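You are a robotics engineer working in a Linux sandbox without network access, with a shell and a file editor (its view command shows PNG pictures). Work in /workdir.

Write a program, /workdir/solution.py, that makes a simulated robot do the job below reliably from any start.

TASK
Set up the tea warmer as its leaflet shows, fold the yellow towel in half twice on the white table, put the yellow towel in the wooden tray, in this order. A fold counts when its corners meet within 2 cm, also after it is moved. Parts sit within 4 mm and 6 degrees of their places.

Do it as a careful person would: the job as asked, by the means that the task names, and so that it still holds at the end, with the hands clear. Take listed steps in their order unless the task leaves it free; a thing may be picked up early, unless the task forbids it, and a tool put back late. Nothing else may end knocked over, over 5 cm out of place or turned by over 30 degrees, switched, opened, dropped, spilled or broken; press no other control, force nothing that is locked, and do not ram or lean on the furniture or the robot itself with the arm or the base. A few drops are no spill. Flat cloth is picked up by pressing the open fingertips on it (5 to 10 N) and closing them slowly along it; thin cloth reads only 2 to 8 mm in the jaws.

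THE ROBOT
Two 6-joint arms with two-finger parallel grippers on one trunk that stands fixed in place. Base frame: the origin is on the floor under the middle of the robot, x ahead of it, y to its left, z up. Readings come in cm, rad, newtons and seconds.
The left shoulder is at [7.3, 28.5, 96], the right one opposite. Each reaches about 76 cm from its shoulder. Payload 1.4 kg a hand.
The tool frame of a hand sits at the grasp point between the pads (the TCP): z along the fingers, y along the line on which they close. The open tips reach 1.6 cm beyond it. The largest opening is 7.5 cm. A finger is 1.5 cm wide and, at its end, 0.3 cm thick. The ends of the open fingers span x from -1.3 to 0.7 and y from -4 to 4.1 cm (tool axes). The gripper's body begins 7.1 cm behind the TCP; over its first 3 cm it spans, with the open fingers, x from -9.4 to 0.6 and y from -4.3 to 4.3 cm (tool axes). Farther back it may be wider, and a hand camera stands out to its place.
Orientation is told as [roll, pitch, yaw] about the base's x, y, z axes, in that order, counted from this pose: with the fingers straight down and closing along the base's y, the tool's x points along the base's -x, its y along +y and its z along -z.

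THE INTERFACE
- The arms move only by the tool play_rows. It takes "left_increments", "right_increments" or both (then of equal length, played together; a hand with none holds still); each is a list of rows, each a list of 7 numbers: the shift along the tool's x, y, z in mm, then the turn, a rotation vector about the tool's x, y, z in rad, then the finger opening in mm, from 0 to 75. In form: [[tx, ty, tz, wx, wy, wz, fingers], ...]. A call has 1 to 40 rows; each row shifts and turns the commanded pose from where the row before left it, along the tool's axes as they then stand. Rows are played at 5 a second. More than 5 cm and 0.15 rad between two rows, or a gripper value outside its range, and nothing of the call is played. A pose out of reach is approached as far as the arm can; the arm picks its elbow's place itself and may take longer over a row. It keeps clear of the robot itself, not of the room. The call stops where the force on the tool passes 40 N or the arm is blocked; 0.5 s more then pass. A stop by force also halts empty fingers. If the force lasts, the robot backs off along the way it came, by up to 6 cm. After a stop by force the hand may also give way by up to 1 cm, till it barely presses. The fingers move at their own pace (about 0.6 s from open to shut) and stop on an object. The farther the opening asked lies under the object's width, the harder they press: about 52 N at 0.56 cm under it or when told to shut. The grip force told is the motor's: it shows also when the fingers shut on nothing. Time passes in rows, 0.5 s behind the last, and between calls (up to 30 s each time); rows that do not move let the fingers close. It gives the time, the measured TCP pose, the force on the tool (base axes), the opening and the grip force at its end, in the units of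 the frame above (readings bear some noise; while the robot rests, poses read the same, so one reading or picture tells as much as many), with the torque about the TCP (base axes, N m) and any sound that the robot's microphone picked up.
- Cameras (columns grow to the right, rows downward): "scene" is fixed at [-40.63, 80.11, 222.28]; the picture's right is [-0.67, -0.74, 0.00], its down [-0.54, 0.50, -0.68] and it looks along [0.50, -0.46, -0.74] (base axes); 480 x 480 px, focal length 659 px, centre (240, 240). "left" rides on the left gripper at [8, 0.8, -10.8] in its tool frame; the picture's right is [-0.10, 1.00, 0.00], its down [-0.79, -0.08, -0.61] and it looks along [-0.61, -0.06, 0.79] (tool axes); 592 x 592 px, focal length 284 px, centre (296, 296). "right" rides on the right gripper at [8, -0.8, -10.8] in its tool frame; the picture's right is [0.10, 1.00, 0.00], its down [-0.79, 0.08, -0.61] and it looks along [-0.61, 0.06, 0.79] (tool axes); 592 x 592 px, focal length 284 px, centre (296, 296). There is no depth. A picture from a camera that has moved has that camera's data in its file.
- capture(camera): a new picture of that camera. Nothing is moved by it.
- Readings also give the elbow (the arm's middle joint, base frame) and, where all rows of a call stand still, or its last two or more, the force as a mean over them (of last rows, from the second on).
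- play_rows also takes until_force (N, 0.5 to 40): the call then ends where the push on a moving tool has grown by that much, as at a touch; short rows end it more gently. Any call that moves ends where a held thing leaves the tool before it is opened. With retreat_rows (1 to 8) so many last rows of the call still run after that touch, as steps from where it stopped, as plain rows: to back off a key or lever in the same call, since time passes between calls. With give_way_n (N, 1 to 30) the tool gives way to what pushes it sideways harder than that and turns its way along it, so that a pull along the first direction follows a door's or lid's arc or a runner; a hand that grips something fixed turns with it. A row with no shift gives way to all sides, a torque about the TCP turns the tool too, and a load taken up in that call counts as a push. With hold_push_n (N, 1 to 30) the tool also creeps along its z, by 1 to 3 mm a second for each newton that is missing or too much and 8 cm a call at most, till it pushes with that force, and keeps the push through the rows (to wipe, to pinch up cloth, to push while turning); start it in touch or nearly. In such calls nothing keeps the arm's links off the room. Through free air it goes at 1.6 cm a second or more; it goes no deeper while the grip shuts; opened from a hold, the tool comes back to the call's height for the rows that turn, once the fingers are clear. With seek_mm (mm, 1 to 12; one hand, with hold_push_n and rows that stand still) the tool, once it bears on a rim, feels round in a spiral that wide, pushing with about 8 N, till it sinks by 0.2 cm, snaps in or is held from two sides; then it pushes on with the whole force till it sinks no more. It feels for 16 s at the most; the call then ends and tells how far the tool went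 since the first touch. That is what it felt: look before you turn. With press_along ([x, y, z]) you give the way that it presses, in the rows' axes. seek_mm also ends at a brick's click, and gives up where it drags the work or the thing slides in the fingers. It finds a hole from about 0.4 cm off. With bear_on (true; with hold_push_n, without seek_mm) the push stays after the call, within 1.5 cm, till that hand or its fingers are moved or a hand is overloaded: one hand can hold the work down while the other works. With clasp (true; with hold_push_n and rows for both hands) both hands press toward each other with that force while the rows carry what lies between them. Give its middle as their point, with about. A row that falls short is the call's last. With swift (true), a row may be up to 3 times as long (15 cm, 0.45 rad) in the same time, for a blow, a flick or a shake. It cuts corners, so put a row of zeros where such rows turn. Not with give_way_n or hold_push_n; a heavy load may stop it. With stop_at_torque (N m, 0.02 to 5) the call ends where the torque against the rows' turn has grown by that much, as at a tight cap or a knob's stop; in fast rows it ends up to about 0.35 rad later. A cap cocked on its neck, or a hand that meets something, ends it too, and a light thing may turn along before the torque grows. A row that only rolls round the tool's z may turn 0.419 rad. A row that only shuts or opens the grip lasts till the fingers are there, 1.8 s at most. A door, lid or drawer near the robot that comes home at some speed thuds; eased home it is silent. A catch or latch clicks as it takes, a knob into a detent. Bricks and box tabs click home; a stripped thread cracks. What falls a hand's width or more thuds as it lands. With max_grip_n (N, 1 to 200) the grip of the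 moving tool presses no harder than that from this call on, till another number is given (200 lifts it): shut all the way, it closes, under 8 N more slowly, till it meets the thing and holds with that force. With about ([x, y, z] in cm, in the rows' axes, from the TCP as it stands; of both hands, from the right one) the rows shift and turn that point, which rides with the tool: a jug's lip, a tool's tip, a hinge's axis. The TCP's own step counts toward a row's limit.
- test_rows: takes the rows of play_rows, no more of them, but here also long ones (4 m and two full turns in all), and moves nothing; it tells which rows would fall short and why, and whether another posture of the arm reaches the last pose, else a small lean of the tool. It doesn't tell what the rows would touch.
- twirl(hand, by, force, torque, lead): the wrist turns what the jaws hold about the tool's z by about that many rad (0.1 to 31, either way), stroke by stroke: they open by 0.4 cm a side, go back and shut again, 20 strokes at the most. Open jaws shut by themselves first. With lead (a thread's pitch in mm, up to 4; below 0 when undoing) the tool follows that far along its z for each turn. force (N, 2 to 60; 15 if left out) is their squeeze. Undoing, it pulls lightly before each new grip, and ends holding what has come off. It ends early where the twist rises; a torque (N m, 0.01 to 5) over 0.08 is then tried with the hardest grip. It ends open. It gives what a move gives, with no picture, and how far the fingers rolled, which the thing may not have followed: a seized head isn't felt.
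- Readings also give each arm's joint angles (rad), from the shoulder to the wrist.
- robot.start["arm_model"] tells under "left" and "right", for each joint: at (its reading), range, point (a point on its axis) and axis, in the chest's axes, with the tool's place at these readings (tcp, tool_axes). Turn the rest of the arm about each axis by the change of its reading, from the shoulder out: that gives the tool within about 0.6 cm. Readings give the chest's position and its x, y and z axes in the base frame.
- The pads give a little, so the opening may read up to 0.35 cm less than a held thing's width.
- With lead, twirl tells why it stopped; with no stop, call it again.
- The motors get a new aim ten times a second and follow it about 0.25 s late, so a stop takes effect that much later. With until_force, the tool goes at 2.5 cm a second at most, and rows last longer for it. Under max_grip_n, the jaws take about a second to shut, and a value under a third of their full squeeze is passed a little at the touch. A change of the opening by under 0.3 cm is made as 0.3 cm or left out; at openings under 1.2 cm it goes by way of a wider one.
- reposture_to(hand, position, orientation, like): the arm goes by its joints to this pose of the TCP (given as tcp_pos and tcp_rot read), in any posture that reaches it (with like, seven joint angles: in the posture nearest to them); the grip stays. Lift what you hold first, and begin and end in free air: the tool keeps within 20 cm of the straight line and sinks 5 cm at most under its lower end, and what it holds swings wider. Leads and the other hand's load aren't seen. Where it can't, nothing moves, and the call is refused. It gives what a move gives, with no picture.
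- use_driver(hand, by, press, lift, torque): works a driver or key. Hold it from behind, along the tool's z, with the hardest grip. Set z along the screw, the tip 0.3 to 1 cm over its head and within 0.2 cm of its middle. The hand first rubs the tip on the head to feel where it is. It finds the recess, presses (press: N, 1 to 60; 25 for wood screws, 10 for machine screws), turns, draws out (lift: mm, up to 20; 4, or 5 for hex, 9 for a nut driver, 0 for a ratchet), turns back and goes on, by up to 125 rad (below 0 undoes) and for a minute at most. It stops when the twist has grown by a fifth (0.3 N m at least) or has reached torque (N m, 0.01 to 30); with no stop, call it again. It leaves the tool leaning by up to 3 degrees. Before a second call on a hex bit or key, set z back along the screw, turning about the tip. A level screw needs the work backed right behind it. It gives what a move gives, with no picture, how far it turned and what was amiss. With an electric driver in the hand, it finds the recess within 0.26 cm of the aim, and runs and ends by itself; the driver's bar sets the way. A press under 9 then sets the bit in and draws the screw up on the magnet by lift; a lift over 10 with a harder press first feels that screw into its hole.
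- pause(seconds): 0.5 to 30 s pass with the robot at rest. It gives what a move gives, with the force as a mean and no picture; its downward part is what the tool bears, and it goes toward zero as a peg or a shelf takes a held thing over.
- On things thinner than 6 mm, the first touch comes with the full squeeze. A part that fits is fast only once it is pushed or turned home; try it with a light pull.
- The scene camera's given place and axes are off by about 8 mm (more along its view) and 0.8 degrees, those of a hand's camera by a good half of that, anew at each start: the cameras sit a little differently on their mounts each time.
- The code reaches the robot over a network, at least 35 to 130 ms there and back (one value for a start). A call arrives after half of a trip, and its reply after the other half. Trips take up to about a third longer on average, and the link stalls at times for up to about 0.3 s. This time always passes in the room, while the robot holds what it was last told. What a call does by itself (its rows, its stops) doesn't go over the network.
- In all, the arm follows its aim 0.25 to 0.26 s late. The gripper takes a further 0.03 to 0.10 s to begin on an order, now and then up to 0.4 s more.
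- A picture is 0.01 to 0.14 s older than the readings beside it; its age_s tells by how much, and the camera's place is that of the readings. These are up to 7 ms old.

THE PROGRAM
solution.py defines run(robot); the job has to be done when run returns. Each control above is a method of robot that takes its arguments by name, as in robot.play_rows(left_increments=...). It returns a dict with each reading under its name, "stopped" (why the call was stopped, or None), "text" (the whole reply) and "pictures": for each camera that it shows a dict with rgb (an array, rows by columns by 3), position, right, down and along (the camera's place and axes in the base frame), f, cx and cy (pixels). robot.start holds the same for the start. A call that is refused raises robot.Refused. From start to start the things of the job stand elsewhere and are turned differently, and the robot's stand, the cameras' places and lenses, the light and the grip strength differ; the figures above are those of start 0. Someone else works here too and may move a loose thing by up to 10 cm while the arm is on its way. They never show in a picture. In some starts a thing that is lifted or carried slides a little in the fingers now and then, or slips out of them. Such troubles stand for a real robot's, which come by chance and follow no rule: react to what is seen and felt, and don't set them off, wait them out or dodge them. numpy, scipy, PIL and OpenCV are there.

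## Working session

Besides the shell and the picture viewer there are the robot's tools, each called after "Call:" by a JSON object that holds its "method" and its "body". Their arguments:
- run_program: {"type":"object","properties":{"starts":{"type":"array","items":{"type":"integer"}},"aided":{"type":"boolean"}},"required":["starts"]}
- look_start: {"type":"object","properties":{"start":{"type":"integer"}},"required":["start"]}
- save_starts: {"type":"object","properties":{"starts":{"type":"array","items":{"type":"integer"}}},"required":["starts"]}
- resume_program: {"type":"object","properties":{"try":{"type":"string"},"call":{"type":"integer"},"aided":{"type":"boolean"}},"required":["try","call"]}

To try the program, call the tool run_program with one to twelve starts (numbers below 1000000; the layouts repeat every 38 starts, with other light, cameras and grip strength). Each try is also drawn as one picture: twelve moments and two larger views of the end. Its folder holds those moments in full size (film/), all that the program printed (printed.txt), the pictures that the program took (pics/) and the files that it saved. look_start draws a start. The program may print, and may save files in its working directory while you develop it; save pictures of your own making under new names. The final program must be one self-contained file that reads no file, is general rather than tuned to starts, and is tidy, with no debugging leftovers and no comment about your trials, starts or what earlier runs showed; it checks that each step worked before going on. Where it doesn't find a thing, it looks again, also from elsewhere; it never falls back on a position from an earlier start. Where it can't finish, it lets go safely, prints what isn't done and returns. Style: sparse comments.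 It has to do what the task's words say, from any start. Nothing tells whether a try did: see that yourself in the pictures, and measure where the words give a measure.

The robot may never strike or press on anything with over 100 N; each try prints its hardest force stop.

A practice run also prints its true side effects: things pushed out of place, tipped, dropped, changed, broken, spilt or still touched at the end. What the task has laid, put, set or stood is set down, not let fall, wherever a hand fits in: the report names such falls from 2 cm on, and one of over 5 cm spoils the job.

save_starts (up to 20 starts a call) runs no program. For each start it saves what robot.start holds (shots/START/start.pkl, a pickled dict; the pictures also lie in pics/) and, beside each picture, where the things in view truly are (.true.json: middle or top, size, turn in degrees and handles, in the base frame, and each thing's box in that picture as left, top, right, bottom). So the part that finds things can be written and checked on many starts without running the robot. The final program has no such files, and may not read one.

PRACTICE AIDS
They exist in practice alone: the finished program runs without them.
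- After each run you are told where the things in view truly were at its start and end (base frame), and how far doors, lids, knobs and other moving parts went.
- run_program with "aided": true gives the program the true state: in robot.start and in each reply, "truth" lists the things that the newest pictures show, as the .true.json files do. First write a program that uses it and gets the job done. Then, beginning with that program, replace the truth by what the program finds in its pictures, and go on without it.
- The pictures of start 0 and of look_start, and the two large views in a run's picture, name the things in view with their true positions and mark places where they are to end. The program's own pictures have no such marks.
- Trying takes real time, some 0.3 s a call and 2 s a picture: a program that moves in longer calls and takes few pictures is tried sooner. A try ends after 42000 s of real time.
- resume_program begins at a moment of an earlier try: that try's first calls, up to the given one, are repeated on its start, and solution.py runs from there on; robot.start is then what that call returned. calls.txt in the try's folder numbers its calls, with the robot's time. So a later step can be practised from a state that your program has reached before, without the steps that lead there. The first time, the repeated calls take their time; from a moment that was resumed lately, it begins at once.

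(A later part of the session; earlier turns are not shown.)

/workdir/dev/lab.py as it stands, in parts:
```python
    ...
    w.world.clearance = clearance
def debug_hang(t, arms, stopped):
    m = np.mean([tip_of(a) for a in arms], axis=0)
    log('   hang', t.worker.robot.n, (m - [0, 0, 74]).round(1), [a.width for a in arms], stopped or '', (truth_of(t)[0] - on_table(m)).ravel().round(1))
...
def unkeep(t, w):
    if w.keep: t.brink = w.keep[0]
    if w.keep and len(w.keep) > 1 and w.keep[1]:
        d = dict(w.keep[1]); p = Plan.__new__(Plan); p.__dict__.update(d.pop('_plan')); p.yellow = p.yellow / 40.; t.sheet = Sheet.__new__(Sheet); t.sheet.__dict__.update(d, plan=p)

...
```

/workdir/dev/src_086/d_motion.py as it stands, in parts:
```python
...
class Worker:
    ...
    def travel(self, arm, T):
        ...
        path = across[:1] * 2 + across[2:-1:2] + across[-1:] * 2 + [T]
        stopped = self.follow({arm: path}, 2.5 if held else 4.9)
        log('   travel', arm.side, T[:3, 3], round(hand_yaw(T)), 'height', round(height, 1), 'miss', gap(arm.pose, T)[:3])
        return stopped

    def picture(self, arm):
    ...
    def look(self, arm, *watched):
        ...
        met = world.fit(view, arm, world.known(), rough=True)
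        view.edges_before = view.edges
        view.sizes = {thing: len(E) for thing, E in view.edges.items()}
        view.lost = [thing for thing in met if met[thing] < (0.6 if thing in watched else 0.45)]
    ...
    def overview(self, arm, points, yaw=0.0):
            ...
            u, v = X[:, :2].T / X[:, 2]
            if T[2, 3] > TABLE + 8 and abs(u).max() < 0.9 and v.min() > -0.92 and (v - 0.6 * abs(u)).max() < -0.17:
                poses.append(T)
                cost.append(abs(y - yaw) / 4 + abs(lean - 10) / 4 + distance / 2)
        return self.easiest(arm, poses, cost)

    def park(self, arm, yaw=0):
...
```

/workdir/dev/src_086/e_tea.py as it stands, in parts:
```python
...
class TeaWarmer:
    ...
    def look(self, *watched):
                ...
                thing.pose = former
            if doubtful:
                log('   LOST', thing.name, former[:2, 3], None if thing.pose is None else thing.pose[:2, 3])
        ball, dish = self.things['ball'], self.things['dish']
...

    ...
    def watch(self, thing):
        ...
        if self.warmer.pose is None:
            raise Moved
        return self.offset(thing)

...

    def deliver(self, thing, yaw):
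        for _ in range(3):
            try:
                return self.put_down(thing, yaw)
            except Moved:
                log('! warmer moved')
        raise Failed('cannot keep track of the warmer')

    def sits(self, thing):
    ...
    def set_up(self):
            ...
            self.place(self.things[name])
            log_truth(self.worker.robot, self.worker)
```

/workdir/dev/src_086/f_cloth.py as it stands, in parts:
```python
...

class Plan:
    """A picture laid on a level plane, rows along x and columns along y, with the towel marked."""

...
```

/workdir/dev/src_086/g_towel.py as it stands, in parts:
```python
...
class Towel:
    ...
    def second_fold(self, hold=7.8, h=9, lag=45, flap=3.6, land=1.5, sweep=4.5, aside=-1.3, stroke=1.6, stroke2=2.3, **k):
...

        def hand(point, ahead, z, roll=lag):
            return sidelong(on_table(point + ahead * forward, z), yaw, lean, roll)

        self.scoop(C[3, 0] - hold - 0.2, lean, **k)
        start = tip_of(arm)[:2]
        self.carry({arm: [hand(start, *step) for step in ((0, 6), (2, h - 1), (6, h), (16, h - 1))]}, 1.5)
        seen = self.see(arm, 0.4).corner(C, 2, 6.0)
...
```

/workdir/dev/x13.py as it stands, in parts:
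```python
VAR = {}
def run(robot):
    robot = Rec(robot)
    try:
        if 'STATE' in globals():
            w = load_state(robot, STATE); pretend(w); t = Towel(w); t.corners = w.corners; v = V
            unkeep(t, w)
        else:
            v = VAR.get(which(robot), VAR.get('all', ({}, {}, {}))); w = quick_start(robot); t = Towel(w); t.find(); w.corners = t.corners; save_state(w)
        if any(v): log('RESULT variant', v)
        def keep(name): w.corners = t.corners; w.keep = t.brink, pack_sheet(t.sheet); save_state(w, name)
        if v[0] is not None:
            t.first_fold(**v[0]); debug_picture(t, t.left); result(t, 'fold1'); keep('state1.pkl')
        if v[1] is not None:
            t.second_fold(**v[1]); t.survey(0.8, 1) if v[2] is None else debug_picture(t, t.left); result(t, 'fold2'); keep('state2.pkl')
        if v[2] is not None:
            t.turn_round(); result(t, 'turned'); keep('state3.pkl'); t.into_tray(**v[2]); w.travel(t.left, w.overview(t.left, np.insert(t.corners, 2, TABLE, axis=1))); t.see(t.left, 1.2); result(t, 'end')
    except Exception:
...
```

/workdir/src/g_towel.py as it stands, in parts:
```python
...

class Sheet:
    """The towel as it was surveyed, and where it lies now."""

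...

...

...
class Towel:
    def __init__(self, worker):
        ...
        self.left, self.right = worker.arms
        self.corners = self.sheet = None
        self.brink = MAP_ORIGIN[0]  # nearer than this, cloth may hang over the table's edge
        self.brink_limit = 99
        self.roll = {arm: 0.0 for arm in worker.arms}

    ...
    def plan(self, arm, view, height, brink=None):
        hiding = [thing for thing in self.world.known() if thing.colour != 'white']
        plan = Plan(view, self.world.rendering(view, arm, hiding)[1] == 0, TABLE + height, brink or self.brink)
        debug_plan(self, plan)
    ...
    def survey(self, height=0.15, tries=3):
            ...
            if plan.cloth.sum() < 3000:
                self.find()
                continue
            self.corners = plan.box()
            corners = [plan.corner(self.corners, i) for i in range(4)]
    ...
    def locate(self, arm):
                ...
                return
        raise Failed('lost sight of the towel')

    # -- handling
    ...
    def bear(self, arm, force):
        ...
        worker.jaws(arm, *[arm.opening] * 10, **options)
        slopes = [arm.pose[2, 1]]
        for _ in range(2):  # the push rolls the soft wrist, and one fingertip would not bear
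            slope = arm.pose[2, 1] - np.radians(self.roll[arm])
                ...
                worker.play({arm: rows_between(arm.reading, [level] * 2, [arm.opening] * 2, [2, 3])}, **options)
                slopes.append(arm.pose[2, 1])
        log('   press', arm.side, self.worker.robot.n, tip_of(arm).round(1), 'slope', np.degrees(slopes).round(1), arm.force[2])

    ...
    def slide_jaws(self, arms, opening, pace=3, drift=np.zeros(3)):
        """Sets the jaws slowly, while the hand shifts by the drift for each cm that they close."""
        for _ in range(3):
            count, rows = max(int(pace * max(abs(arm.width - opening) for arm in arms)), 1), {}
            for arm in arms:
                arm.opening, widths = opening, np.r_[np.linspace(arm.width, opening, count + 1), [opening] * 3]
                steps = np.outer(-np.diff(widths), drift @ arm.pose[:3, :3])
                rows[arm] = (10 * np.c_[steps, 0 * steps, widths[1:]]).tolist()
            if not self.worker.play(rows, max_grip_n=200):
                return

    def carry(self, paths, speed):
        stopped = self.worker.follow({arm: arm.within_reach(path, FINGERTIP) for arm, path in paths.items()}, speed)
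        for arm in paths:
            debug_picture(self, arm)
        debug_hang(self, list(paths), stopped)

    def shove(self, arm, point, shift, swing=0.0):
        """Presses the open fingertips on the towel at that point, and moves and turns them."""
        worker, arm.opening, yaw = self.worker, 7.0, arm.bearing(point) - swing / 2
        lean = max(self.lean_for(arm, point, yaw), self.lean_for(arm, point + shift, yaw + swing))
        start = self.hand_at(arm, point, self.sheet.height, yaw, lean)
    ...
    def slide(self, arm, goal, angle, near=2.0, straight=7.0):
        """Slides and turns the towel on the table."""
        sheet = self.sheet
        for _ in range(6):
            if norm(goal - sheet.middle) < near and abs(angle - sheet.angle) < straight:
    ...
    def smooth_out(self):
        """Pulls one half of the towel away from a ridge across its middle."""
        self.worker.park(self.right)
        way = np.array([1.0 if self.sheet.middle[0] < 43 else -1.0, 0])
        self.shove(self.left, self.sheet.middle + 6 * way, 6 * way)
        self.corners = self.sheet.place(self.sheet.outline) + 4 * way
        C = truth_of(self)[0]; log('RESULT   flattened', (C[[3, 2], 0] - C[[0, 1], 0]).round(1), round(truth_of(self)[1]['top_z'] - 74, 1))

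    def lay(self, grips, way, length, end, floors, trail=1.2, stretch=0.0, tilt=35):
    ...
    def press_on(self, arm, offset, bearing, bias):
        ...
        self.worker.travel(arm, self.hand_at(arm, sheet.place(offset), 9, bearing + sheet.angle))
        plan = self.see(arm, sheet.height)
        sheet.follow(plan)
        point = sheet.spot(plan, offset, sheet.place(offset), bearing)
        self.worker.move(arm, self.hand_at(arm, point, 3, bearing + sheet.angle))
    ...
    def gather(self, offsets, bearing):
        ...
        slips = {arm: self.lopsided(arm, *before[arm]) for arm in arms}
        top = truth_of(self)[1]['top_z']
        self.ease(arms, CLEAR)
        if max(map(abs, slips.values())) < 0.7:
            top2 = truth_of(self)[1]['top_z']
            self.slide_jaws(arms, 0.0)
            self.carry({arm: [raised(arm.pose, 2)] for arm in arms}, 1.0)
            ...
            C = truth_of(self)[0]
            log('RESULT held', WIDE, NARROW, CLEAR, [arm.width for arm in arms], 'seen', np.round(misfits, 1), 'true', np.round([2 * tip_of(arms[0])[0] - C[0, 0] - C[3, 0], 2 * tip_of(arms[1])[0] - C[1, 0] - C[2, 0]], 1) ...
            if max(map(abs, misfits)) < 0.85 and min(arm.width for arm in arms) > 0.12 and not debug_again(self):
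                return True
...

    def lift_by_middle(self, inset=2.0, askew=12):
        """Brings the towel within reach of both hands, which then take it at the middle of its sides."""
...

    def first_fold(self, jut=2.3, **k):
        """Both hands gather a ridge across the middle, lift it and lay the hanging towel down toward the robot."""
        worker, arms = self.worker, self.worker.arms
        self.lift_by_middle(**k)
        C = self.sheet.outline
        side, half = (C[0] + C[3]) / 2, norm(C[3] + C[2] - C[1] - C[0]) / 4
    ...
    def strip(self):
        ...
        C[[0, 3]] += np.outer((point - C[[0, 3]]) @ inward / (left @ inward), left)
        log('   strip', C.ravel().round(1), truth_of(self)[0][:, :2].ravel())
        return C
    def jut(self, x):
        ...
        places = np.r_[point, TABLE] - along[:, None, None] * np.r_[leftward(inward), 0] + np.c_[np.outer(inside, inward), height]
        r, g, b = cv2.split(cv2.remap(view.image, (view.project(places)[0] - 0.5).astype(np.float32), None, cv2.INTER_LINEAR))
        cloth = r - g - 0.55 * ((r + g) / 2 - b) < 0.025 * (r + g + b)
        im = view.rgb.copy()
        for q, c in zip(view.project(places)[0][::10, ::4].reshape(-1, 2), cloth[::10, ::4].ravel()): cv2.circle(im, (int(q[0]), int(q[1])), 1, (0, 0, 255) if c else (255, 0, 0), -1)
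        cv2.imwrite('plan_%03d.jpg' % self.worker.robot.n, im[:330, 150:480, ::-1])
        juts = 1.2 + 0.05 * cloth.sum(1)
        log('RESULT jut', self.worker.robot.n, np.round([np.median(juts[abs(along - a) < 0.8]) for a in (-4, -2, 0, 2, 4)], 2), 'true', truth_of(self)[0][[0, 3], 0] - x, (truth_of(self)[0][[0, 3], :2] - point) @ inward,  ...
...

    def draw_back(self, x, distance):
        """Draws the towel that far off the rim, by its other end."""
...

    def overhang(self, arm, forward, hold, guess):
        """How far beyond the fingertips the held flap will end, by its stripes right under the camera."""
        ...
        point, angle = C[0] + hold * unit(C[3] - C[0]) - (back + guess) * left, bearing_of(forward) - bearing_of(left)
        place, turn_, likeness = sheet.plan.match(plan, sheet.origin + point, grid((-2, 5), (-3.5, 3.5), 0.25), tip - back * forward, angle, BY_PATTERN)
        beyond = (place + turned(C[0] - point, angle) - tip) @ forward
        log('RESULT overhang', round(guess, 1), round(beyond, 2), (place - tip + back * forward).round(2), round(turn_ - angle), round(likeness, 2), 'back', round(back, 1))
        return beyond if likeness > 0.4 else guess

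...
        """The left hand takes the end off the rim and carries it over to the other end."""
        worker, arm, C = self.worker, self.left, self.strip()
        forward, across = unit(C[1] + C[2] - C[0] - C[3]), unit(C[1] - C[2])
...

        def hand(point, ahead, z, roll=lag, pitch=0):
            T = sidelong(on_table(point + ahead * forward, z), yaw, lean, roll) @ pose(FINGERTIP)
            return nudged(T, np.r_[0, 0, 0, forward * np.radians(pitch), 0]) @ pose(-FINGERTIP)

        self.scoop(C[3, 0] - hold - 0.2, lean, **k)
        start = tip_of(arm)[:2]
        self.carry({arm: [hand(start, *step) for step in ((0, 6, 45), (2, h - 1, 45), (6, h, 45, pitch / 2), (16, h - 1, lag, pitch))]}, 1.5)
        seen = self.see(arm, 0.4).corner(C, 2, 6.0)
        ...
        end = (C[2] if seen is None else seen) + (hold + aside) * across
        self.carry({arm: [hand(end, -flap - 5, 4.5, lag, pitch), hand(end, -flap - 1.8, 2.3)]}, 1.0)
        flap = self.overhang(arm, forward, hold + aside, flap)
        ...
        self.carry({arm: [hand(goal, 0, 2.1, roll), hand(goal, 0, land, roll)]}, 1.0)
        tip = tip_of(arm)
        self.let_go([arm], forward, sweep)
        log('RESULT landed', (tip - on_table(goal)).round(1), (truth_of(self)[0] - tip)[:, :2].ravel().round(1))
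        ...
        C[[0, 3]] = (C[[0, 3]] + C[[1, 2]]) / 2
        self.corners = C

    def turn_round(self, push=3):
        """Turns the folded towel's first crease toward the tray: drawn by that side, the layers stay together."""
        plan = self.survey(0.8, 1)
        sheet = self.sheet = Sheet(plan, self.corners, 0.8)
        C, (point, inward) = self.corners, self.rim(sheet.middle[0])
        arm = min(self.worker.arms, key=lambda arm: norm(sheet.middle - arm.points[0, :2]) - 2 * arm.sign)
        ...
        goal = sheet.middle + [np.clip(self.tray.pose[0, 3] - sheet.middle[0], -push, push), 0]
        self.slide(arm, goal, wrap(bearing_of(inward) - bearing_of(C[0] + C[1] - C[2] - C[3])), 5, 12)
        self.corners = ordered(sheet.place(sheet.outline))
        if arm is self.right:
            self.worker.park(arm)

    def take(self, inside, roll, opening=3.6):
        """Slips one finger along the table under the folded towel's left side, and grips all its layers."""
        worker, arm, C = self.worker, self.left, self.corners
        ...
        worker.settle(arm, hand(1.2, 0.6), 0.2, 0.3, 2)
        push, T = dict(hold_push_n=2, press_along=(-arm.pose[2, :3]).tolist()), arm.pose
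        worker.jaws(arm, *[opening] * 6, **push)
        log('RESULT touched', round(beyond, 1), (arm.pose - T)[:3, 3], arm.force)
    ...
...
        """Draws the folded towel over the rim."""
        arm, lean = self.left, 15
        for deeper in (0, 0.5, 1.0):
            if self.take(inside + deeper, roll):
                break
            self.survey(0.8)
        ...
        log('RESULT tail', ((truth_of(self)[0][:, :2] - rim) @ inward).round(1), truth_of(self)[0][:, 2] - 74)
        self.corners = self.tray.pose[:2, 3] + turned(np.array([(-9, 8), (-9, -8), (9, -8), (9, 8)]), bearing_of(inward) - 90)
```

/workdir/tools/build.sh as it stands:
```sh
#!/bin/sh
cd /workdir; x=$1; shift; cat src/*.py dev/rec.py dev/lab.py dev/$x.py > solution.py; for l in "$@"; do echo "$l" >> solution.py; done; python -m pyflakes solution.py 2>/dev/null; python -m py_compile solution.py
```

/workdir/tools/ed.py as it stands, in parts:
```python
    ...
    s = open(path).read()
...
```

```bash
cd /workdir && cp -r src dev/src_091 && python - <<'E'
exec(open('tools/ed.py').read())
import re
# ---- motion
sub('D',"        view.edges_before = view.edges\n","        view.edges_before = view.edges  # dev\n")
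sub('D',"""            if T[2, 3] > TABLE + 8 and abs(u).max() < 0.9 and v.min() > -0.92 and (v - 0.6 * abs(u)).max() < -0.17:
                poses.append(T)
                cost.append(abs(y - yaw) / 4 + abs(lean - 10) / 4 + distance / 2)
        return self.easiest(arm, poses, cost)
""","""            if T[2, 3] > TABLE + 8 and (T @ arm.mount)[0, 3] > 17:
                poses.append(T)
                outside = max(abs(u).max() - 0.9, -0.92 - v.min(), (v - 0.6 * abs(u)).max() + 0.17)
                cost.append(abs(y - yaw) / 4 + abs(lean - 10) / 4 + distance / 2 + (outside > 0) * (50 + 100 * outside))
        return self.easiest(arm, poses, cost)
""")
s=open('src/d_motion.py').read().rstrip('\n')+'''

    def withdraw(self):
        """Sets down whatever is still held, and takes the hands away."""
        for arm in self.arms:
            if arm.opening == 0 and arm.width > 0.12:
                arm.held = None
                self.move(arm, raised(arm.pose, TABLE + 2 - arm.pose[2, 3]), 0.5, until_force=7)
                self.jaws(arm, *[min(7.5, arm.width + 1.5)] * 2)
            if arm.pose[2, 3] < TABLE + 20:
                self.lift(arm, 6)
        for arm in self.arms:
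            self.park(arm)
'''
open('src/d_motion.py','w').write(s)
sub('D',"""        stopped = self.follow({arm: path}, 2.5 if held else 4.9)
        log('   travel', arm.side, T[:3, 3], round(hand_yaw(T)), 'height', round(height, 1), 'miss', gap(arm.pose, T)[:3])
        return stopped
""","""        self.follow({arm: path}, 2.5 if held else 4.9)
        log('   travel', arm.side, T[:3, 3], round(hand_yaw(T)), 'height', round(height, 1), 'miss', gap(arm.pose, T)[:3])
""")
# ---- tea
sub('E',"            if doubtful:\n                log(","            if doubtful:  # dev\n                log(")
sub('E',"""    def deliver(self, thing, yaw):
        for _ in range(3):
            try:
                return self.put_down(thing, yaw)
            except Moved:
                log('! warmer moved')
        raise Failed('cannot keep track of the warmer')
""","""    def deliver(self, thing, yaw):
        """Puts the held part in its place, or else brings it back."""
        source, trouble = self.arm.pose, Failed('cannot keep track of the warmer')
        for _ in range(3):
            try:
                return self.put_down(thing, yaw)
            except Moved:
                log('! warmer moved')
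                continue
            except Failed as error:
                trouble = error
                break
        self.worker.travel(self.arm, source)
        raise trouble
""")
sub('E',"""            log_truth(self.worker.robot, self.worker)
""","""            log_truth(self.worker.robot, self.worker)
        self.worker.park(self.arm)

    def check(self):
        for name in ('teapot', 'lid'):
            if not self.sits(self.things[name]):
                raise Failed('the %s has shifted' % name)
""")
# ---- towel
s=open('src/g_towel.py').read()
def rep(a,b,new):
    global s
    i=s.index(a); j=s.index(b,i) if b else len(s)
    s=s[:i]+new+s[j:]
def one(a,b):
    global s
    assert a in s,a
    s=s.replace(a,b,1)
one("""        self.brink = MAP_ORIGIN[0]  # nearer than this, cloth may hang over the table's edge
        self.brink_limit = 99
""","""        self.brink = None  # nearer than this, cloth may hang over the table's edge
        self.size = None
""")
one("TABLE + height, brink or self.brink)","TABLE + height, brink or self.brink or MAP_ORIGIN[0])")
one("        raise Failed('lost sight of the towel')\n","        raise Moved\n")
one("        slopes = [arm.pose[2, 1]]\n","        slopes = [arm.pose[2, 1]]  # dev\n")
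one("                slopes.append(arm.pose[2, 1])\n","                slopes.append(arm.pose[2, 1])  # dev\n")
rep("    def carry(self","    def shove(",'''    def carry(self, paths, speed):
        self.worker.follow({arm: arm.within_reach(path, FINGERTIP) for arm, path in paths.items()}, speed)
        debug_hang(self, list(paths))

''')
one("        C = truth_of(self)[0]; log('RESULT   flattened', (C[[3, 2], 0] - C[[0, 1], 0]).round(1), round(truth_of(self)[1]['top_z'] - 74, 1))\n",
    "        log('RESULT   flattened', (truth_of(self)[0][[3, 2], 0] - truth_of(self)[0][[0, 1], 0]).round(1), round(truth_of(self)[1]['top_z'] - 74, 1))\n")
one("""        plan = self.see(arm, sheet.height)
        sheet.follow(plan)
""","""        plan, before = self.see(arm, sheet.height), sheet.middle
        if not sheet.follow(plan) or norm(sheet.middle - before) > 3:
            raise Moved
""")
one("        top = truth_of(self)[1]['top_z']\n","")
one("            top2 = truth_of(self)[1]['top_z']\n","")
one("            C = truth_of(self)[0]\n            log('RESULT held', WIDE, NARROW, CLEAR,","            C = truth_of(self)[0]  # dev\n            log('RESULT held',")
one(", 'top', np.round(np.array([top, top2]) - 74, 1))",")")
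rep("    def lift_by_middle(","    def first_fold(",'''    def within_both_reach(self, offsets, bearing):
        """The farthest place for the towel's middle where both hands get at it."""
        sheet = self.sheet
        point, inward = self.rim(sheet.middle[0])
        aside = np.clip(((point - sheet.middle) @ inward - self.size[1] / 2 - 1.2) / 2, 0, 1)  # away from the dish
        for pull in np.arange(0, 9.5, 0.5):
            goal = sheet.middle + [-pull, aside]
            poses = [self.hand_at(arm, goal + offsets[arm], z, bearing - 90 * arm.sign) for arm in offsets for z in (0, 5)]
            if self.world.clearance(poses, 5.0).min() > 1.3 and min(-T[2, 2] for T in poses) > 0.88:
                break
        return goal

    def lift_by_middle(self, inset=2.0, askew=12):
        """Brings the towel within reach of both hands, which then take it at the middle of its sides."""
        arms = self.worker.arms
        for _ in range(5):
            sheet = self.sheet = Sheet(self.survey(), self.corners, 0.15)
            self.brink, self.size = self.brink or self.corners[:2, 0].min() - 4, sides(self.corners)
            side = (sheet.outline[0] + sheet.outline[3]) / 2
            offsets, bearing = {arm: arm.sign * (side - inset * unit(side)) - [0.1, 0.5] for arm in arms}, bearing_of(side) - 90 - askew
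            try:
                self.slide(self.left, self.within_both_reach(offsets, bearing), 0)
                if self.gather(offsets, bearing):
                    return
                self.smooth_out()
            except Moved:
                log('RESULT ! towel moved')
                self.worker.withdraw()
                self.find()
        raise Failed('cannot gather the towel')

''')
one("""    def first_fold(self, jut=2.3, **k):""","""    def first_fold(self, jut=2.3):""")
one("""        self.lift_by_middle(**k)
""","""        self.find()
        self.lift_by_middle()
""")
one("""        worker.park(self.right)

    def strip(self):""","""        worker.park(self.right)
        self.corners = self.strip()
        if abs(sides(self.corners) - self.size * [0.5, 1] + [0, jut]).max() > 3:
            raise Failed('the first fold came out askew')

    def strip(self):""")
one("""class Sheet:""",'''def sides(C):
    """Depth and width of an outline."""
    return norm([C[3] + C[2] - C[1] - C[0], C[0] + C[3] - C[1] - C[2]], axis=1) / 2


class Sheet:''')
one("        log('   strip', C.ravel().round(1),","        log('RESULT strip', sides(C).round(1), C.ravel().round(1),")
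one("        im = view.rgb.copy()\n","        im = view.rgb.copy()  # dev\n")
one("(255, 0, 0), -1)\n","(255, 0, 0), -1)  # dev\n")
one("im[:330, 150:480, ::-1])\n","im[:330, 150:480, ::-1])  # dev\n")
rep("    def draw_back(","    def overhang(",'''    def shift_strip(self, x, distance):
        """Draws the towel that much farther over the rim, or back from it."""
        worker, arm = self.worker, self.left
        point, inward = self.rim(x + 1)
        arm.opening, at = 0.0, self.hand_at(arm, point - (9 if distance > 0 else 26) * inward, 0.4, bearing_of(inward) - 90, 12)
        worker.travel(arm, raised(at, 4))
        self.press(arm, at, 4)
        before = arm.pose  # dev
        way = inward * np.sign(distance)
        goal = shifted(arm.pose, np.r_[way * (abs(distance) + 0.3), 0])
        for _ in range(3):
            if gap(arm.pose, goal)[:2] @ way > 0.1:
                worker.move(arm, goal, 0.5)
        log('RESULT drawn', round(distance, 2), (arm.pose - before)[:3, 3])
        worker.lift(arm, 6)

    def scoop(self, x, lean, roll=55, opening=3.6, best=1.8, low=1.4):
        """Slips one finger under the end that lies on the tray's rim, and grips both layers."""
        worker, arm, missed = self.worker, self.left, False

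        def hand(u, z):
            point, inward = self.rim(x)
            return sidelong(on_table(point + u * inward, z), bearing_of(inward) - 90, lean, roll, opening)

        for attempt in range(8):
            arm.opening = opening
            worker.travel(arm, hand(6, 4))
            excess = self.jut(x) - best
            if excess > 0.4 and attempt % 4 < 3:  # a longer end droops, and the finger would only push it away
                self.shift_strip(x, -min(excess, 1.2))
            elif excess < -0.5 + 0.4 * missed and attempt % 4 < 3:
                self.shift_strip(x, 0.8)
                missed = False
            else:
                worker.move(arm, hand(3.2, 2.8))
                worker.settle(arm, hand(3.2, low), 0.2, 0.2)
                debug_scoop(self, x, 'start')
                worker.move(arm, hand(0.15, low), 0.5)
                debug_scoop(self, x, 'in')
                self.slide_jaws([arm], 0.0, 2, np.r_[self.rim(x)[1], 0] * np.cos(np.radians(roll)) / 2)
                debug_scoop(self, x, 'shut')
                if arm.width > 0.13:
                    return
                self.slide_jaws([arm], 1.5, 2)
                worker.move(arm, hand(4.5, 2.8), 0.8)
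                missed = True
        raise Failed('cannot get a hold on the end of the towel')

''')
one("        place, turn_, likeness =","        place, twist, likeness =")
one("round(turn_ - angle)","round(twist - angle)")
one("def second_fold(self, hold=7.8, h=9, lag=45, flap=3.6, land=1.5, sweep=4.5, aside=-1.3, stroke=1.6, stroke2=2.3, pitch=0, early=0, **k):",
    "def second_fold(self, hold=9.6, h=8, lag=45, flap=3.6, land=1.5, sweep=4.5, aside=-1.3, stroke=1.6, stroke2=2.3):")
one("worker, arm, C = self.worker, self.left, self.strip()","arm, C = self.left, self.corners.copy()")
one("""        def hand(point, ahead, z, roll=lag, pitch=0):
            T = sidelong(on_table(point + ahead * forward, z), yaw, lean, roll) @ pose(FINGERTIP)
            return nudged(T, np.r_[0, 0, 0, forward * np.radians(pitch), 0]) @ pose(-FINGERTIP)
""","""        def hand(point, ahead, z, roll=lag):
            return sidelong(on_table(point + ahead * forward, z), yaw, lean, roll)
""")
one("((0, 6, 45), (2, h - 1, 45), (6, h, 45, pitch / 2), (16, h - 1, lag, pitch))","((0, 6), (2, h - 1), (6, h), (16, h - 1))")
one("4.5, lag, pitch)","4.5)")
one("hold - 0.2, lean, **k)","hold - 0.2, lean)")
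one("        tip = tip_of(arm)\n        self.let_go([arm]","        tip = tip_of(arm)  # dev\n        self.let_go([arm]")
one("""        self.corners = C

    def turn_round""","""        self.corners = C
        self.sheet = Sheet(self.survey(0.8, 1), self.corners, 0.8)
        log('RESULT folded', sides(self.corners).round(1))
        if abs(sides(self.corners) - self.size / 2).max() > 3:
            raise Failed('the second fold came out askew')

    def turn_round""")
one("""        plan = self.survey(0.8, 1)
        sheet = self.sheet = Sheet(plan, self.corners, 0.8)
""","""        sheet = self.sheet
""")
one("""        self.slide(arm, goal, wrap(bearing_of(inward) - bearing_of(C[0] + C[1] - C[2] - C[3])), 5, 12)
""","""        try:
            self.slide(arm, goal, wrap(bearing_of(inward) - bearing_of(C[0] + C[1] - C[2] - C[3])), 5, 12)
        except Moved:
            self.worker.withdraw()
            self.find()
            return
""")
one("        push, T = dict(hold_push_n=2, press_along=(-arm.pose[2, :3]).tolist()), arm.pose\n","        push = dict(hold_push_n=2, press_along=(-arm.pose[2, :3]).tolist())\n        T = arm.pose  # dev\n")
one("""        arm, lean = self.left, 15
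        for deeper""","""        arm, lean = self.left, 15
        self.turn_round()
        result(self, 'turned')
        for deeper""")
rep("        self.corners = self.tray.pose[:2, 3] + turned(np.array([(-9, 8)",None,'''        for _ in range(3):
            covered, draped = self.in_tray()
            log('RESULT in tray', round(covered, 2), round(draped, 2))
            if covered < 0.3:
                break
            if draped < 0.1:
                return
            self.shove(arm, self.tray.pose[:2, 3] + inward, 2 * inward)
        raise Failed('the towel does not lie inside the tray')

    def in_tray(self):
        """The shares of the tray's floor and of its right wall's top that are covered."""
        arm, (point, inward) = self.left, self.rim(self.tray.pose[0, 3])
        arm.opening = 0.0
        self.worker.travel(arm, self.worker.viewpoint(arm, on_table(point + 5 * inward), 28, 20))
        view, axes = self.worker.look(arm), np.array([leftward(inward), inward])
        places = (np.insert(point + grid((-12, 12), across, 0.3) @ axes, 2, TABLE + z, axis=1) for across, z in (((1, 19), 1), ((-0.4, -0.2), 2.5)))
        return [np.mean(lookup(not_wood(view.image), view.project(X)[0])) for X in places]
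''')
one("""        r, g, b = cv2.split(cv2.remap(view.image, (view.project(places)[0] - 0.5).astype(np.float32), None, cv2.INTER_LINEAR))
        cloth = r - g - 0.55 * ((r + g) / 2 - b) < 0.025 * (r + g + b)
""","""        cloth = not_wood(cv2.remap(view.image, (view.project(places)[0] - 0.5).astype(np.float32), None, cv2.INTER_LINEAR))
""")
open('src/g_towel.py','w').write(s)
sub('F',"class Plan:",'''def not_wood(image):
    r, g, b = cv2.split(image)
    return r - g - 0.55 * ((r + g) / 2 - b) < 0.025 * (r + g + b)


class Plan:''')
open('src/h_run.py','w').write('''

# ---------------------------------------------------------------- the job

def run(robot):
    worker = Worker(robot)
    tea, towel = TeaWarmer(worker), Towel(worker)
    steps = [('set up the tea warmer', tea.set_up), ('fold the towel in half', towel.first_fold),
             ('fold it in half again', towel.second_fold), ('put the towel in the tray', towel.into_tray),
             ('make sure that the tea warmer still stands', tea.check)]
    try:
        for arm in worker.arms:
            worker.calibrate(arm)
        worker.park(worker.left)
        while steps:
            steps[0][1]()
            debug_step(worker, tea, towel, len(steps))
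            steps.pop(0)
    except Exception as trouble:
        log(traceback.format_exc())
        print('Stopped: %s. Not done: %s.' % (trouble, '; '.join(name for name, _ in steps)))
    worker.withdraw()
''')
sub('dev/lab.py',"""def debug_hang(t, arms, stopped):
""","""def debug_scoop(self, x, tag):
    worker, arm = self.worker, self.left
    debug_picture(self, arm); point, inward = self.rim(x); tip = apply(arm.pose, FINGERTIP + [0, arm.width / 2 + .15, 0]); T = truth_of(self)[0]
    log('RESULT  ', worker.robot.n, tag, 'tip', np.round([(tip[:2] - point) @ inward, tip[2] - 74], 2), 'c0', np.round([(T[0, :2] - point) @ inward, T[0, 2] - 74], 1), 'c3', np.round([(T[3, :2] - point) @ inward, T[3, 2] - 74], 1), arm.width)
def debug_step(w, tea, t, left):
    k = 5 - left
    if 1 <= k <= 3: result(t, ('fold1', 'fold2', 'end')[k - 1])
    if k in (0, 4): w.robot.capture(camera='scene'); log_truth(w.robot, w)
    w.corners = t.corners; w.keep = t.brink, pack_sheet(t.sheet), t.size; save_state(w, 'state%d.pkl' % k)
def debug_hang(t, arms, stopped=None):
    for arm in arms: debug_picture(t, arm)
""")
sub('dev/lab.py',"    if w.keep: t.brink = w.keep[0]\n","    if w.keep: t.brink = w.keep[0]; t.size = w.keep[2] if len(w.keep) > 2 else np.array([30.1, 36.3])\n")
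open('dev/x20.py','w').write('''_run = run
def run(robot):
    _run(Rec(robot))
''')
open('dev/x21.py','w').write('''def run(robot):
    """Resumes at step FROM (1 = first fold) with an embedded STATE, or, without one, skips the tea."""
    robot = Rec(robot)
    try:
        if 'STATE' in globals():
            w = load_state(robot, STATE); t = Towel(w); t.corners = w.corners; unkeep(t, w)
            if w.things['teapot'].pose[2, 3] < 77: pretend(w)
        else:
            w = quick_start(robot); t = Towel(w); debug_step(w, None, t, 5)
        for k, step in ((1, t.first_fold), (2, t.second_fold), (3, t.into_tray)):
            if FROM <= k <= UPTO:
                step(**K.get(k, {})); debug_step(w, None, t, 5 - k)
    except Exception:
        log(traceback.format_exc()); print(traceback.format_exc()[-100:])
FROM, UPTO, K = 1, 3, {}
''')
E
cat > tools/final.py <<'E'
"""Writes the program without its development lines to the given path."""
import glob,re,sys
s=''.join(open(f).read() for f in sorted(glob.glob('/workdir/src/*.py')))
s=s.replace(' and not debug_again(self)','')
out=[l for l in s.split('\n') if not (re.match(r'\s*(log|result|debug_\w+|log_truth)\(',l) or l.endswith('# dev'))]
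open(sys.argv[1],'w').write('\n'.join(out).rstrip('\n')+'\n')
E
python tools/final.py /tmp/f.py; python -m pyflakes /tmp/f.py; python -m py_compile /tmp/f.py; wc /tmp/f.py; tools/build.sh x20; sed -n '/def take/,/def into_tray/p' /tmp/f.py | tail -16
```

```text
 1908 12000 96971 /tmp/f.py

        worker.travel(arm, hand(2, 5))
        worker.move(arm, hand(1.2, 2))
        worker.settle(arm, hand(1.2, 0.6), 0.2, 0.3, 2)
        push, T = dict(hold_push_n=2, press_along=(-arm.pose[2, :3]).tolist()), arm.pose
        worker.jaws(arm, *[opening] * 6, **push)
        worker.move(arm, shifted(arm.pose, np.r_[-out * (1.2 + inside), 0]), 0.5, **push)
        self.ease([arm])
        self.slide_jaws([arm], 0.0, 2)
        if arm.width > 0.15:
            return True
        worker.jaws(arm, opening, opening)
        worker.move(arm, hand(2, 5))
        return False

    def into_tray(self, roll=58, inside=1.2, high=5.5, final=14.7):  File "<stdin>", line 45
    ""","""    def deliver(self, thing, yaw):
        ^^^^^^^^^^^^^^^^^^^^^^^^^^^^^^^^^^^^^
SyntaxError: invalid syntax. Perhaps you forgot a comma?
python3.13: No module named pyflakes
Sorry: IndentationError: expected an indented block after 'if' statement on line 1054 (f.py, line 1055)cat: dev/x20.py: No such file or directory
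```

```bash
cd /workdir && ls -t /tmp/bash_jobs.$UID/ | head -3; ls /tmp/bash_jobs.$UID/$(ls -t /tmp/bash_jobs.$UID/ | sed -n 2p); diff -r src dev/src_091 && echo same
```

```text
c1f254332083
c1f254332083
same
```

```bash
cd /workdir && cat > /tmp/p1.py <<'E'
exec(open('tools/ed.py').read())
# ---- motion
sub('D',"        view.edges_before = view.edges\n","        view.edges_before = view.edges  # dev\n")
sub('D','''            if T[2, 3] > TABLE + 8 and abs(u).max() < 0.9 and v.min() > -0.92 and (v - 0.6 * abs(u)).max() < -0.17:
                poses.append(T)
                cost.append(abs(y - yaw) / 4 + abs(lean - 10) / 4 + distance / 2)
''','''            if T[2, 3] > TABLE + 8 and (T @ arm.mount)[0, 3] > 17:
                poses.append(T)
                outside = max(abs(u).max() - 0.9, -0.92 - v.min(), (v - 0.6 * abs(u)).max() + 0.17)
                cost.append(abs(y - yaw) / 4 + abs(lean - 10) / 4 + distance / 2 + (outside > 0) * (50 + 100 * outside))
''')
s=open('src/d_motion.py').read().rstrip('\n')+'''

    def withdraw(self):
        """Sets down whatever is still held, and takes the hands away."""
        for arm in self.arms:
            if arm.opening == 0 and arm.width > 0.12:
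                arm.held = None
                self.move(arm, raised(arm.pose, TABLE + 2 - arm.pose[2, 3]), 0.5, until_force=7)
                self.jaws(arm, *[min(7.5, arm.width + 1.5)] * 2)
            if arm.pose[2, 3] < TABLE + 20:
                self.lift(arm, 6)
        for arm in self.arms:
            self.park(arm)
'''
open('src/d_motion.py','w').write(s)
sub('D',"        stopped = self.follow({arm: path}, 2.5 if held else 4.9)\n","        self.follow({arm: path}, 2.5 if held else 4.9)\n")
sub('D',"gap(arm.pose, T)[:3])\n        return stopped\n","gap(arm.pose, T)[:3])\n")
# ---- tea
sub('E',"            if doubtful:\n                log(","            if doubtful:  # dev\n                log(")
sub('E','''        for _ in range(3):
            try:
                return self.put_down(thing, yaw)
            except Moved:
                log('! warmer moved')
        raise Failed('cannot keep track of the warmer')
''','''        """Puts the held part in its place, or else brings it back."""
        source, trouble = self.arm.pose, Failed('cannot keep track of the warmer')
        for _ in range(3):
            try:
                return self.put_down(thing, yaw)
            except Moved:
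                log('! warmer moved')
                continue
            except Failed as error:
                trouble = error
                break
        self.worker.travel(self.arm, source)
        raise trouble
''')
sub('E',"            log_truth(self.worker.robot, self.worker)\n",'''            log_truth(self.worker.robot, self.worker)
        self.worker.park(self.arm)

    def check(self):
        for name in ('teapot', 'lid'):
            if not self.sits(self.things[name]):
                raise Failed('the %s has shifted' % name)
''')
# ---- towel
s=open('src/g_towel.py').read()
def rep(a,b,new):
    global s
    i=s.index(a); j=s.index(b,i) if b else len(s)
    s=s[:i]+new+s[j:]
def one(a,b):
    global s
    assert a in s,a
    s=s.replace(a,b,1)
one("self.brink = MAP_ORIGIN[0]  #","self.brink = None  #")
one("        self.brink_limit = 99\n","")
one("self.corners = self.sheet = None","self.corners = self.sheet = self.size = None")
one("TABLE + height, brink or self.brink)","TABLE + height, brink or self.brink or MAP_ORIGIN[0])")
one("        raise Failed('lost sight of the towel')\n","        raise Moved\n")
one("        slopes = [arm.pose[2, 1]]\n","        slopes = [arm.pose[2, 1]]  # dev\n")
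one("                slopes.append(arm.pose[2, 1])\n","                slopes.append(arm.pose[2, 1])  # dev\n")
rep("    def carry(self","    def shove(",'''    def carry(self, paths, speed):
        self.worker.follow({arm: arm.within_reach(path, FINGERTIP) for arm, path in paths.items()}, speed)
        debug_hang(self, list(paths))

''')
one("        C = truth_of(self)[0]; log('RESULT   flattened', (C[[3, 2], 0] - C[[0, 1], 0])","        log('RESULT   flattened', (truth_of(self)[0][[3, 2], 0] - truth_of(self)[0][[0, 1], 0])")
one('''        plan = self.see(arm, sheet.height)
        sheet.follow(plan)
''','''        plan, before = self.see(arm, sheet.height), sheet.middle
        if not sheet.follow(plan) or norm(sheet.middle - before) > 3:
            raise Moved
''')
one("        top = truth_of(self)[1]['top_z']\n","")
one("            top2 = truth_of(self)[1]['top_z']\n","")
one("            C = truth_of(self)[0]\n            log('RESULT held', WIDE, NARROW, CLEAR,","            C = truth_of(self)[0]  # dev\n            log('RESULT held',")
one(", 'top', np.round(np.array([top, top2]) - 74, 1))",")")
rep("    def lift_by_middle(","    def first_fold(",'''    def within_both_reach(self, offsets, bearing):
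        """The farthest place for the towel's middle where both hands get at it."""
        sheet = self.sheet
        point, inward = self.rim(sheet.middle[0])
        aside = np.clip(((point - sheet.middle) @ inward - self.size[1] / 2 - 1.2) / 2, 0, 1)  # away from the dish
        for pull in np.arange(0, 9.5, 0.5):
            goal = sheet.middle + [-pull, aside]
            poses = [self.hand_at(arm, goal + offsets[arm], z, bearing - 90 * arm.sign) for arm in offsets for z in (0, 5)]
            if self.world.clearance(poses, 5.0).min() > 1.3 and min(-T[2, 2] for T in poses) > 0.88:
                break
        return goal

    def lift_by_middle(self, inset=2.0, askew=12):
        """Brings the towel within reach of both hands, which then take it at the middle of its sides."""
        arms = self.worker.arms
        for _ in range(5):
            sheet = self.sheet = Sheet(self.survey(), self.corners, 0.15)
            self.brink, self.size = self.brink or self.corners[:2, 0].min() - 4, sides(self.corners)
            side = (sheet.outline[0] + sheet.outline[3]) / 2
            offsets, bearing = {arm: arm.sign * (side - inset * unit(side)) - [0.1, 0.5] for arm in arms}, bearing_of(side) - 90 - askew
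            try:
                self.slide(self.left, self.within_both_reach(offsets, bearing), 0)
                if self.gather(offsets, bearing):
                    return
                self.smooth_out()
            except Moved:
                log('RESULT ! towel moved')
                self.worker.withdraw()
                self.find()
        raise Failed('cannot gather the towel')

''')
one("def first_fold(self, jut=2.3, **k):","def first_fold(self, jut=2.3):")
one("        self.lift_by_middle(**k)\n","        self.find()\n        self.lift_by_middle()\n")
one('''        worker.park(self.right)

    def strip(self):''','''        worker.park(self.right)
        self.corners = self.strip()
        if abs(sides(self.corners) - self.size * [0.5, 1] + [0, jut]).max() > 3:
            raise Failed('the first fold came out askew')

    def strip(self):''')
one("class Sheet:",'''def sides(C):
    """Depth and width of an outline."""
    return norm([C[3] + C[2] - C[1] - C[0], C[0] + C[3] - C[1] - C[2]], axis=1) / 2


class Sheet:''')
one("        log('   strip', C.ravel().round(1),","        log('RESULT strip', sides(C).round(1), C.ravel().round(1),")
one("        im = view.rgb.copy()\n","        im = view.rgb.copy()  # dev\n")
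one("(255, 0, 0), -1)\n","(255, 0, 0), -1)  # dev\n")
one("im[:330, 150:480, ::-1])\n","im[:330, 150:480, ::-1])  # dev\n")
rep("    def draw_back(","    def overhang(",'''    def shift_strip(self, x, distance):
        """Draws the towel that much farther over the rim, or back from it."""
        worker, arm = self.worker, self.left
        point, inward = self.rim(x + 1)
        arm.opening, at = 0.0, self.hand_at(arm, point - (9 if distance > 0 else 26) * inward, 0.4, bearing_of(inward) - 90, 12)
        worker.travel(arm, raised(at, 4))
        self.press(arm, at, 4)
        before = arm.pose  # dev
        way = inward * np.sign(distance)
        goal = shifted(arm.pose, np.r_[way * (abs(distance) + 0.3), 0])
        for _ in range(3):
            if gap(arm.pose, goal)[:2] @ way > 0.1:
                worker.move(arm, goal, 0.5)
        log('RESULT drawn', round(distance, 2), (arm.pose - before)[:3, 3])
        worker.lift(arm, 6)

    def scoop(self, x, lean, roll=55, opening=3.6, best=1.8, low=1.4):
        """Slips one finger under the end that lies on the tray's rim, and grips both layers."""
        worker, arm, missed = self.worker, self.left, False

        def hand(u, z):
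            point, inward = self.rim(x)
            return sidelong(on_table(point + u * inward, z), bearing_of(inward) - 90, lean, roll, opening)

        for attempt in range(8):
            arm.opening = opening
            worker.travel(arm, hand(6, 4))
            excess = self.jut(x) - best
            if excess > 0.4 and attempt % 4 < 3:  # a longer end droops, and the finger would only push it away
                self.shift_strip(x, -min(excess, 1.2))
            elif excess < -0.5 + 0.4 * missed and attempt % 4 < 3:
                self.shift_strip(x, 0.8)
                missed = False
            else:
                worker.move(arm, hand(3.2, 2.8))
                worker.settle(arm, hand(3.2, low), 0.2, 0.2)
                debug_scoop(self, x, 'start')
                worker.move(arm, hand(0.15, low), 0.5)
                debug_scoop(self, x, 'in')
                self.slide_jaws([arm], 0.0, 2, np.r_[self.rim(x)[1], 0] * np.cos(np.radians(roll)) / 2)
                debug_scoop(self, x, 'shut')
                if arm.width > 0.13:
                    return
                self.slide_jaws([arm], 1.5, 2)
                worker.move(arm, hand(4.5, 2.8), 0.8)
                missed = True
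        raise Failed('cannot get a hold on the end of the towel')

''')
one("        place, turn_, likeness =","        place, twist, likeness =")
one("round(turn_ - angle)","round(twist - angle)")
one("hold=7.8, h=9,","hold=9.6, h=8,")
one(", pitch=0, early=0, **k):","):")
one("worker, arm, C = self.worker, self.left, self.strip()","arm, C = self.left, self.corners.copy()")
rep("        def hand(point, ahead, z, roll=lag, pitch=0):","        self.scoop(",'''        def hand(point, ahead, z, roll=lag):
            return sidelong(on_table(point + ahead * forward, z), yaw, lean, roll)

''')
one("((0, 6, 45), (2, h - 1, 45), (6, h, 45, pitch / 2), (16, h - 1, lag, pitch))","((0, 6), (2, h - 1), (6, h), (16, h - 1))")
one("4.5, lag, pitch)","4.5)")
one("hold - 0.2, lean, **k)","hold - 0.2, lean)")
one("        tip = tip_of(arm)\n        self.let_go([arm]","        tip = tip_of(arm)  # dev\n        self.let_go([arm]")
one('''        self.corners = C

    def turn_round''','''        self.corners = C
        self.sheet = Sheet(self.survey(0.8, 1), self.corners, 0.8)
        log('RESULT folded', sides(self.corners).round(1))
        if abs(sides(self.corners) - self.size / 2).max() > 3:
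            raise Failed('the second fold came out askew')

    def turn_round''')
one('''        plan = self.survey(0.8, 1)
        sheet = self.sheet = Sheet(plan, self.corners, 0.8)
''',"        sheet = self.sheet\n")
one("        self.slide(arm, goal, wrap(bearing_of(inward) - bearing_of(C[0] + C[1] - C[2] - C[3])), 5, 12)\n",'''        try:
            self.slide(arm, goal, wrap(bearing_of(inward) - bearing_of(C[0] + C[1] - C[2] - C[3])), 5, 12)
        except Moved:
            self.worker.withdraw()
            return self.find()
''')
one("        push, T = dict(hold_push_n=2, press_along=(-arm.pose[2, :3]).tolist()), arm.pose\n","        push = dict(hold_push_n=2, press_along=(-arm.pose[2, :3]).tolist())\n        T = arm.pose  # dev\n")
one("        arm, lean = self.left, 15\n        for deeper","        arm, lean = self.left, 15\n        self.turn_round()\n        result(self, 'turned')\n        for deeper")
rep("        self.corners = self.tray.pose[:2, 3] + turned(np.array([(-9, 8)",None,'''        for _ in range(3):
            covered, draped = self.in_tray()
            log('RESULT in tray', round(covered, 2), round(draped, 2))
            if covered < 0.3:
                break
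            if draped < 0.1:
                return
            self.shove(arm, self.tray.pose[:2, 3] + inward, 2 * inward)
        raise Failed('the towel does not lie inside the tray')

    def in_tray(self):
        """The shares of the tray's floor and of its right wall's top that are covered."""
        arm, (point, inward) = self.left, self.rim(self.tray.pose[0, 3])
        arm.opening = 0.0
        self.worker.travel(arm, self.worker.viewpoint(arm, on_table(point + 5 * inward), 28, 20))
        view, axes = self.worker.look(arm), np.array([leftward(inward), inward])
        places = (np.insert(point + grid((-12, 12), across, 0.3) @ axes, 2, TABLE + z, axis=1) for across, z in (((1, 19), 1), ((-0.4, -0.2), 2.5)))
        return [np.mean(lookup(not_wood(view.image), view.project(X)[0])) for X in places]
''')
rep("        r, g, b = cv2.split(cv2.remap(view.image, (view.project(places)","        im = view.rgb","        cloth = not_wood(cv2.remap(view.image, (view.project(places)[0] - 0.5).astype(np.float32), None, cv2.INTER_LINEAR))\n")
open('src/g_towel.py','w').write(s)
sub('F',"class Plan:",'''def not_wood(image):
    r, g, b = cv2.split(image)
    return r - g - 0.55 * ((r + g) / 2 - b) < 0.025 * (r + g + b)


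class Plan:''')
open('src/h_run.py','w').write('''

# ---------------------------------------------------------------- the job

def run(robot):
    worker = Worker(robot)
    tea, towel = TeaWarmer(worker), Towel(worker)
    steps = [('set up the tea warmer', tea.set_up), ('fold the towel in half', towel.first_fold),
             ('fold it in half again', towel.second_fold), ('put the towel in the tray', towel.into_tray),
             ('make sure that the tea warmer still stands', tea.check)]
    try:
        for arm in worker.arms:
            worker.calibrate(arm)
        worker.park(worker.left)
        while steps:
            steps[0][1]()
            debug_step(worker, tea, towel, len(steps))
            steps.pop(0)
    except Exception as trouble:
        log(traceback.format_exc())
        print('Stopped: %s. Not done: %s.' % (trouble, '; '.join(name for name, _ in steps)))
    worker.withdraw()
''')
sub('dev/lab.py',"def debug_hang(t, arms, stopped):\n",'''def debug_scoop(self, x, tag):
    worker, arm = self.worker, self.left
    debug_picture(self, arm); point, inward = self.rim(x); tip = apply(arm.pose, FINGERTIP + [0, arm.width / 2 + .15, 0]); T = truth_of(self)[0]
    log('RESULT  ', worker.robot.n, tag, 'tip', np.round([(tip[:2] - point) @ inward, tip[2] - 74], 2), 'c0', np.round([(T[0, :2] - point) @ inward, T[0, 2] - 74], 1), 'c3', np.round([(T[3, :2] - point) @ inward, T[3, 2] - 74], 1), arm.width)
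def debug_step(w, tea, t, left):
    k = 5 - left
    if 1 <= k <= 3: result(t, ('fold1', 'fold2', 'end')[k - 1])
    if k in (0, 4): w.robot.capture(camera='scene'); log_truth(w.robot, w)
    w.corners = t.corners; w.keep = t.brink, pack_sheet(t.sheet), t.size; save_state(w, 'state%d.pkl' % k)
def debug_hang(t, arms, stopped=None):
    for arm in arms: debug_picture(t, arm)
''')
sub('dev/lab.py',"    if w.keep: t.brink = w.keep[0]\n","    if w.keep: t.brink = w.keep[0]; t.size = w.keep[2] if len(w.keep) > 2 else np.array([30.1, 36.3])\n")
open('dev/x20.py','w').write('''_run = run
def run(robot):
    _run(Rec(robot))
''')
open('dev/x21.py','w').write('''def run(robot):
    robot = Rec(robot)
    try:
        if 'STATE' in globals():
            w = load_state(robot, STATE); t = Towel(w); t.corners = w.corners; unkeep(t, w)
            if w.things['teapot'].pose[2, 3] < 77: pretend(w)
        else:
            w = quick_start(robot); t = Towel(w); debug_step(w, None, t, 5)
        for k, step in ((1, t.first_fold), (2, t.second_fold), (3, t.into_tray)):
            if FROM <= k <= UPTO:
                step(**K.get(k, {})); debug_step(w, None, t, 5 - k)
    except Exception:
        log(traceback.format_exc()); print(traceback.format_exc()[-100:])
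FROM, UPTO, K = 1, 3, {}
''')
E
python /tmp/p1.py; python tools/final.py /tmp/f.py; python -m py_compile /tmp/f.py; wc /tmp/f.py; sed -i 's/python -m pyflakes solution.py 2>\/dev\/null; //' tools/build.sh; tools/build.sh x20
cat > tools/names.py <<'E'
"""Undefined and unused names in a file."""
import ast,sys,builtins,symtable
src=open(sys.argv[1]).read(); top=symtable.symtable(src,'f','exec')
G={s.get_name() for s in top.get_symbols() if s.is_assigned() or s.is_imported() or s.is_namespace()}
def walk(t):
    for s in t.get_symbols():
        n=s.get_name()
        if s.is_global() and s.is_referenced() and n not in G and not hasattr(builtins,n): print('undefined',n,'in',t.get_name())
        if t.get_type()=='function' and s.is_local() and not s.is_referenced() and n not in ('_','self','.0') and not any(n in [x.get_name() for x in c.get_symbols()] for c in t.get_children()): print('unused',n,'in',t.get_name())
    for c in t.get_children(): walk(c)
walk(top)
import re
for n in sorted({x.name for x in ast.walk(ast.parse(src)) if isinstance(x,(ast.FunctionDef,ast.ClassDef))}|G):
    if len(re.findall(r'\b'+n+r'\b',src))<2: print('once',n)
E
python tools/names.py /tmp/f.py
```

```text
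  1988  12342 100035 /tmp/f.py
unused marks in body_room
unused pivot in within_reach
unused u in lathe
unused margin in lambda
unused x in finger_cloud
unused step in block
unused finger in both_fingers
unused opening in both_fingers
unused b in camera_mount
unused view in trusted
unused also in trusted
unused labels in rendering
unused yaw in turns
unused speed in follow
unused first in follow
unused target in viewpoint
unused yaw in viewpoint
unused ahead in viewpoint
unused base in look
unused spare in merits
unused skip in merits
unused h in merits
unused seated in put_down
unused seen in edge
unused span in corner
unused angle in spot
unused likeness in spot
unused point in lean_for
unused yaw in lean_for
unused height in ease
unused clear in ease
unused tip in shove
unused move in shove
unused hand in lay
unused angles in lay
unused bearing in gather
unused before in gather
unused plan in uneven
unused tip in uneven
unused bearing in within_both_reach
unused inset in lift_by_middle
unused square in first_fold
unused twist in overhang
unused start in second_fold
unused point in turn_round
unused view in in_tray
once on_plane
once run
```

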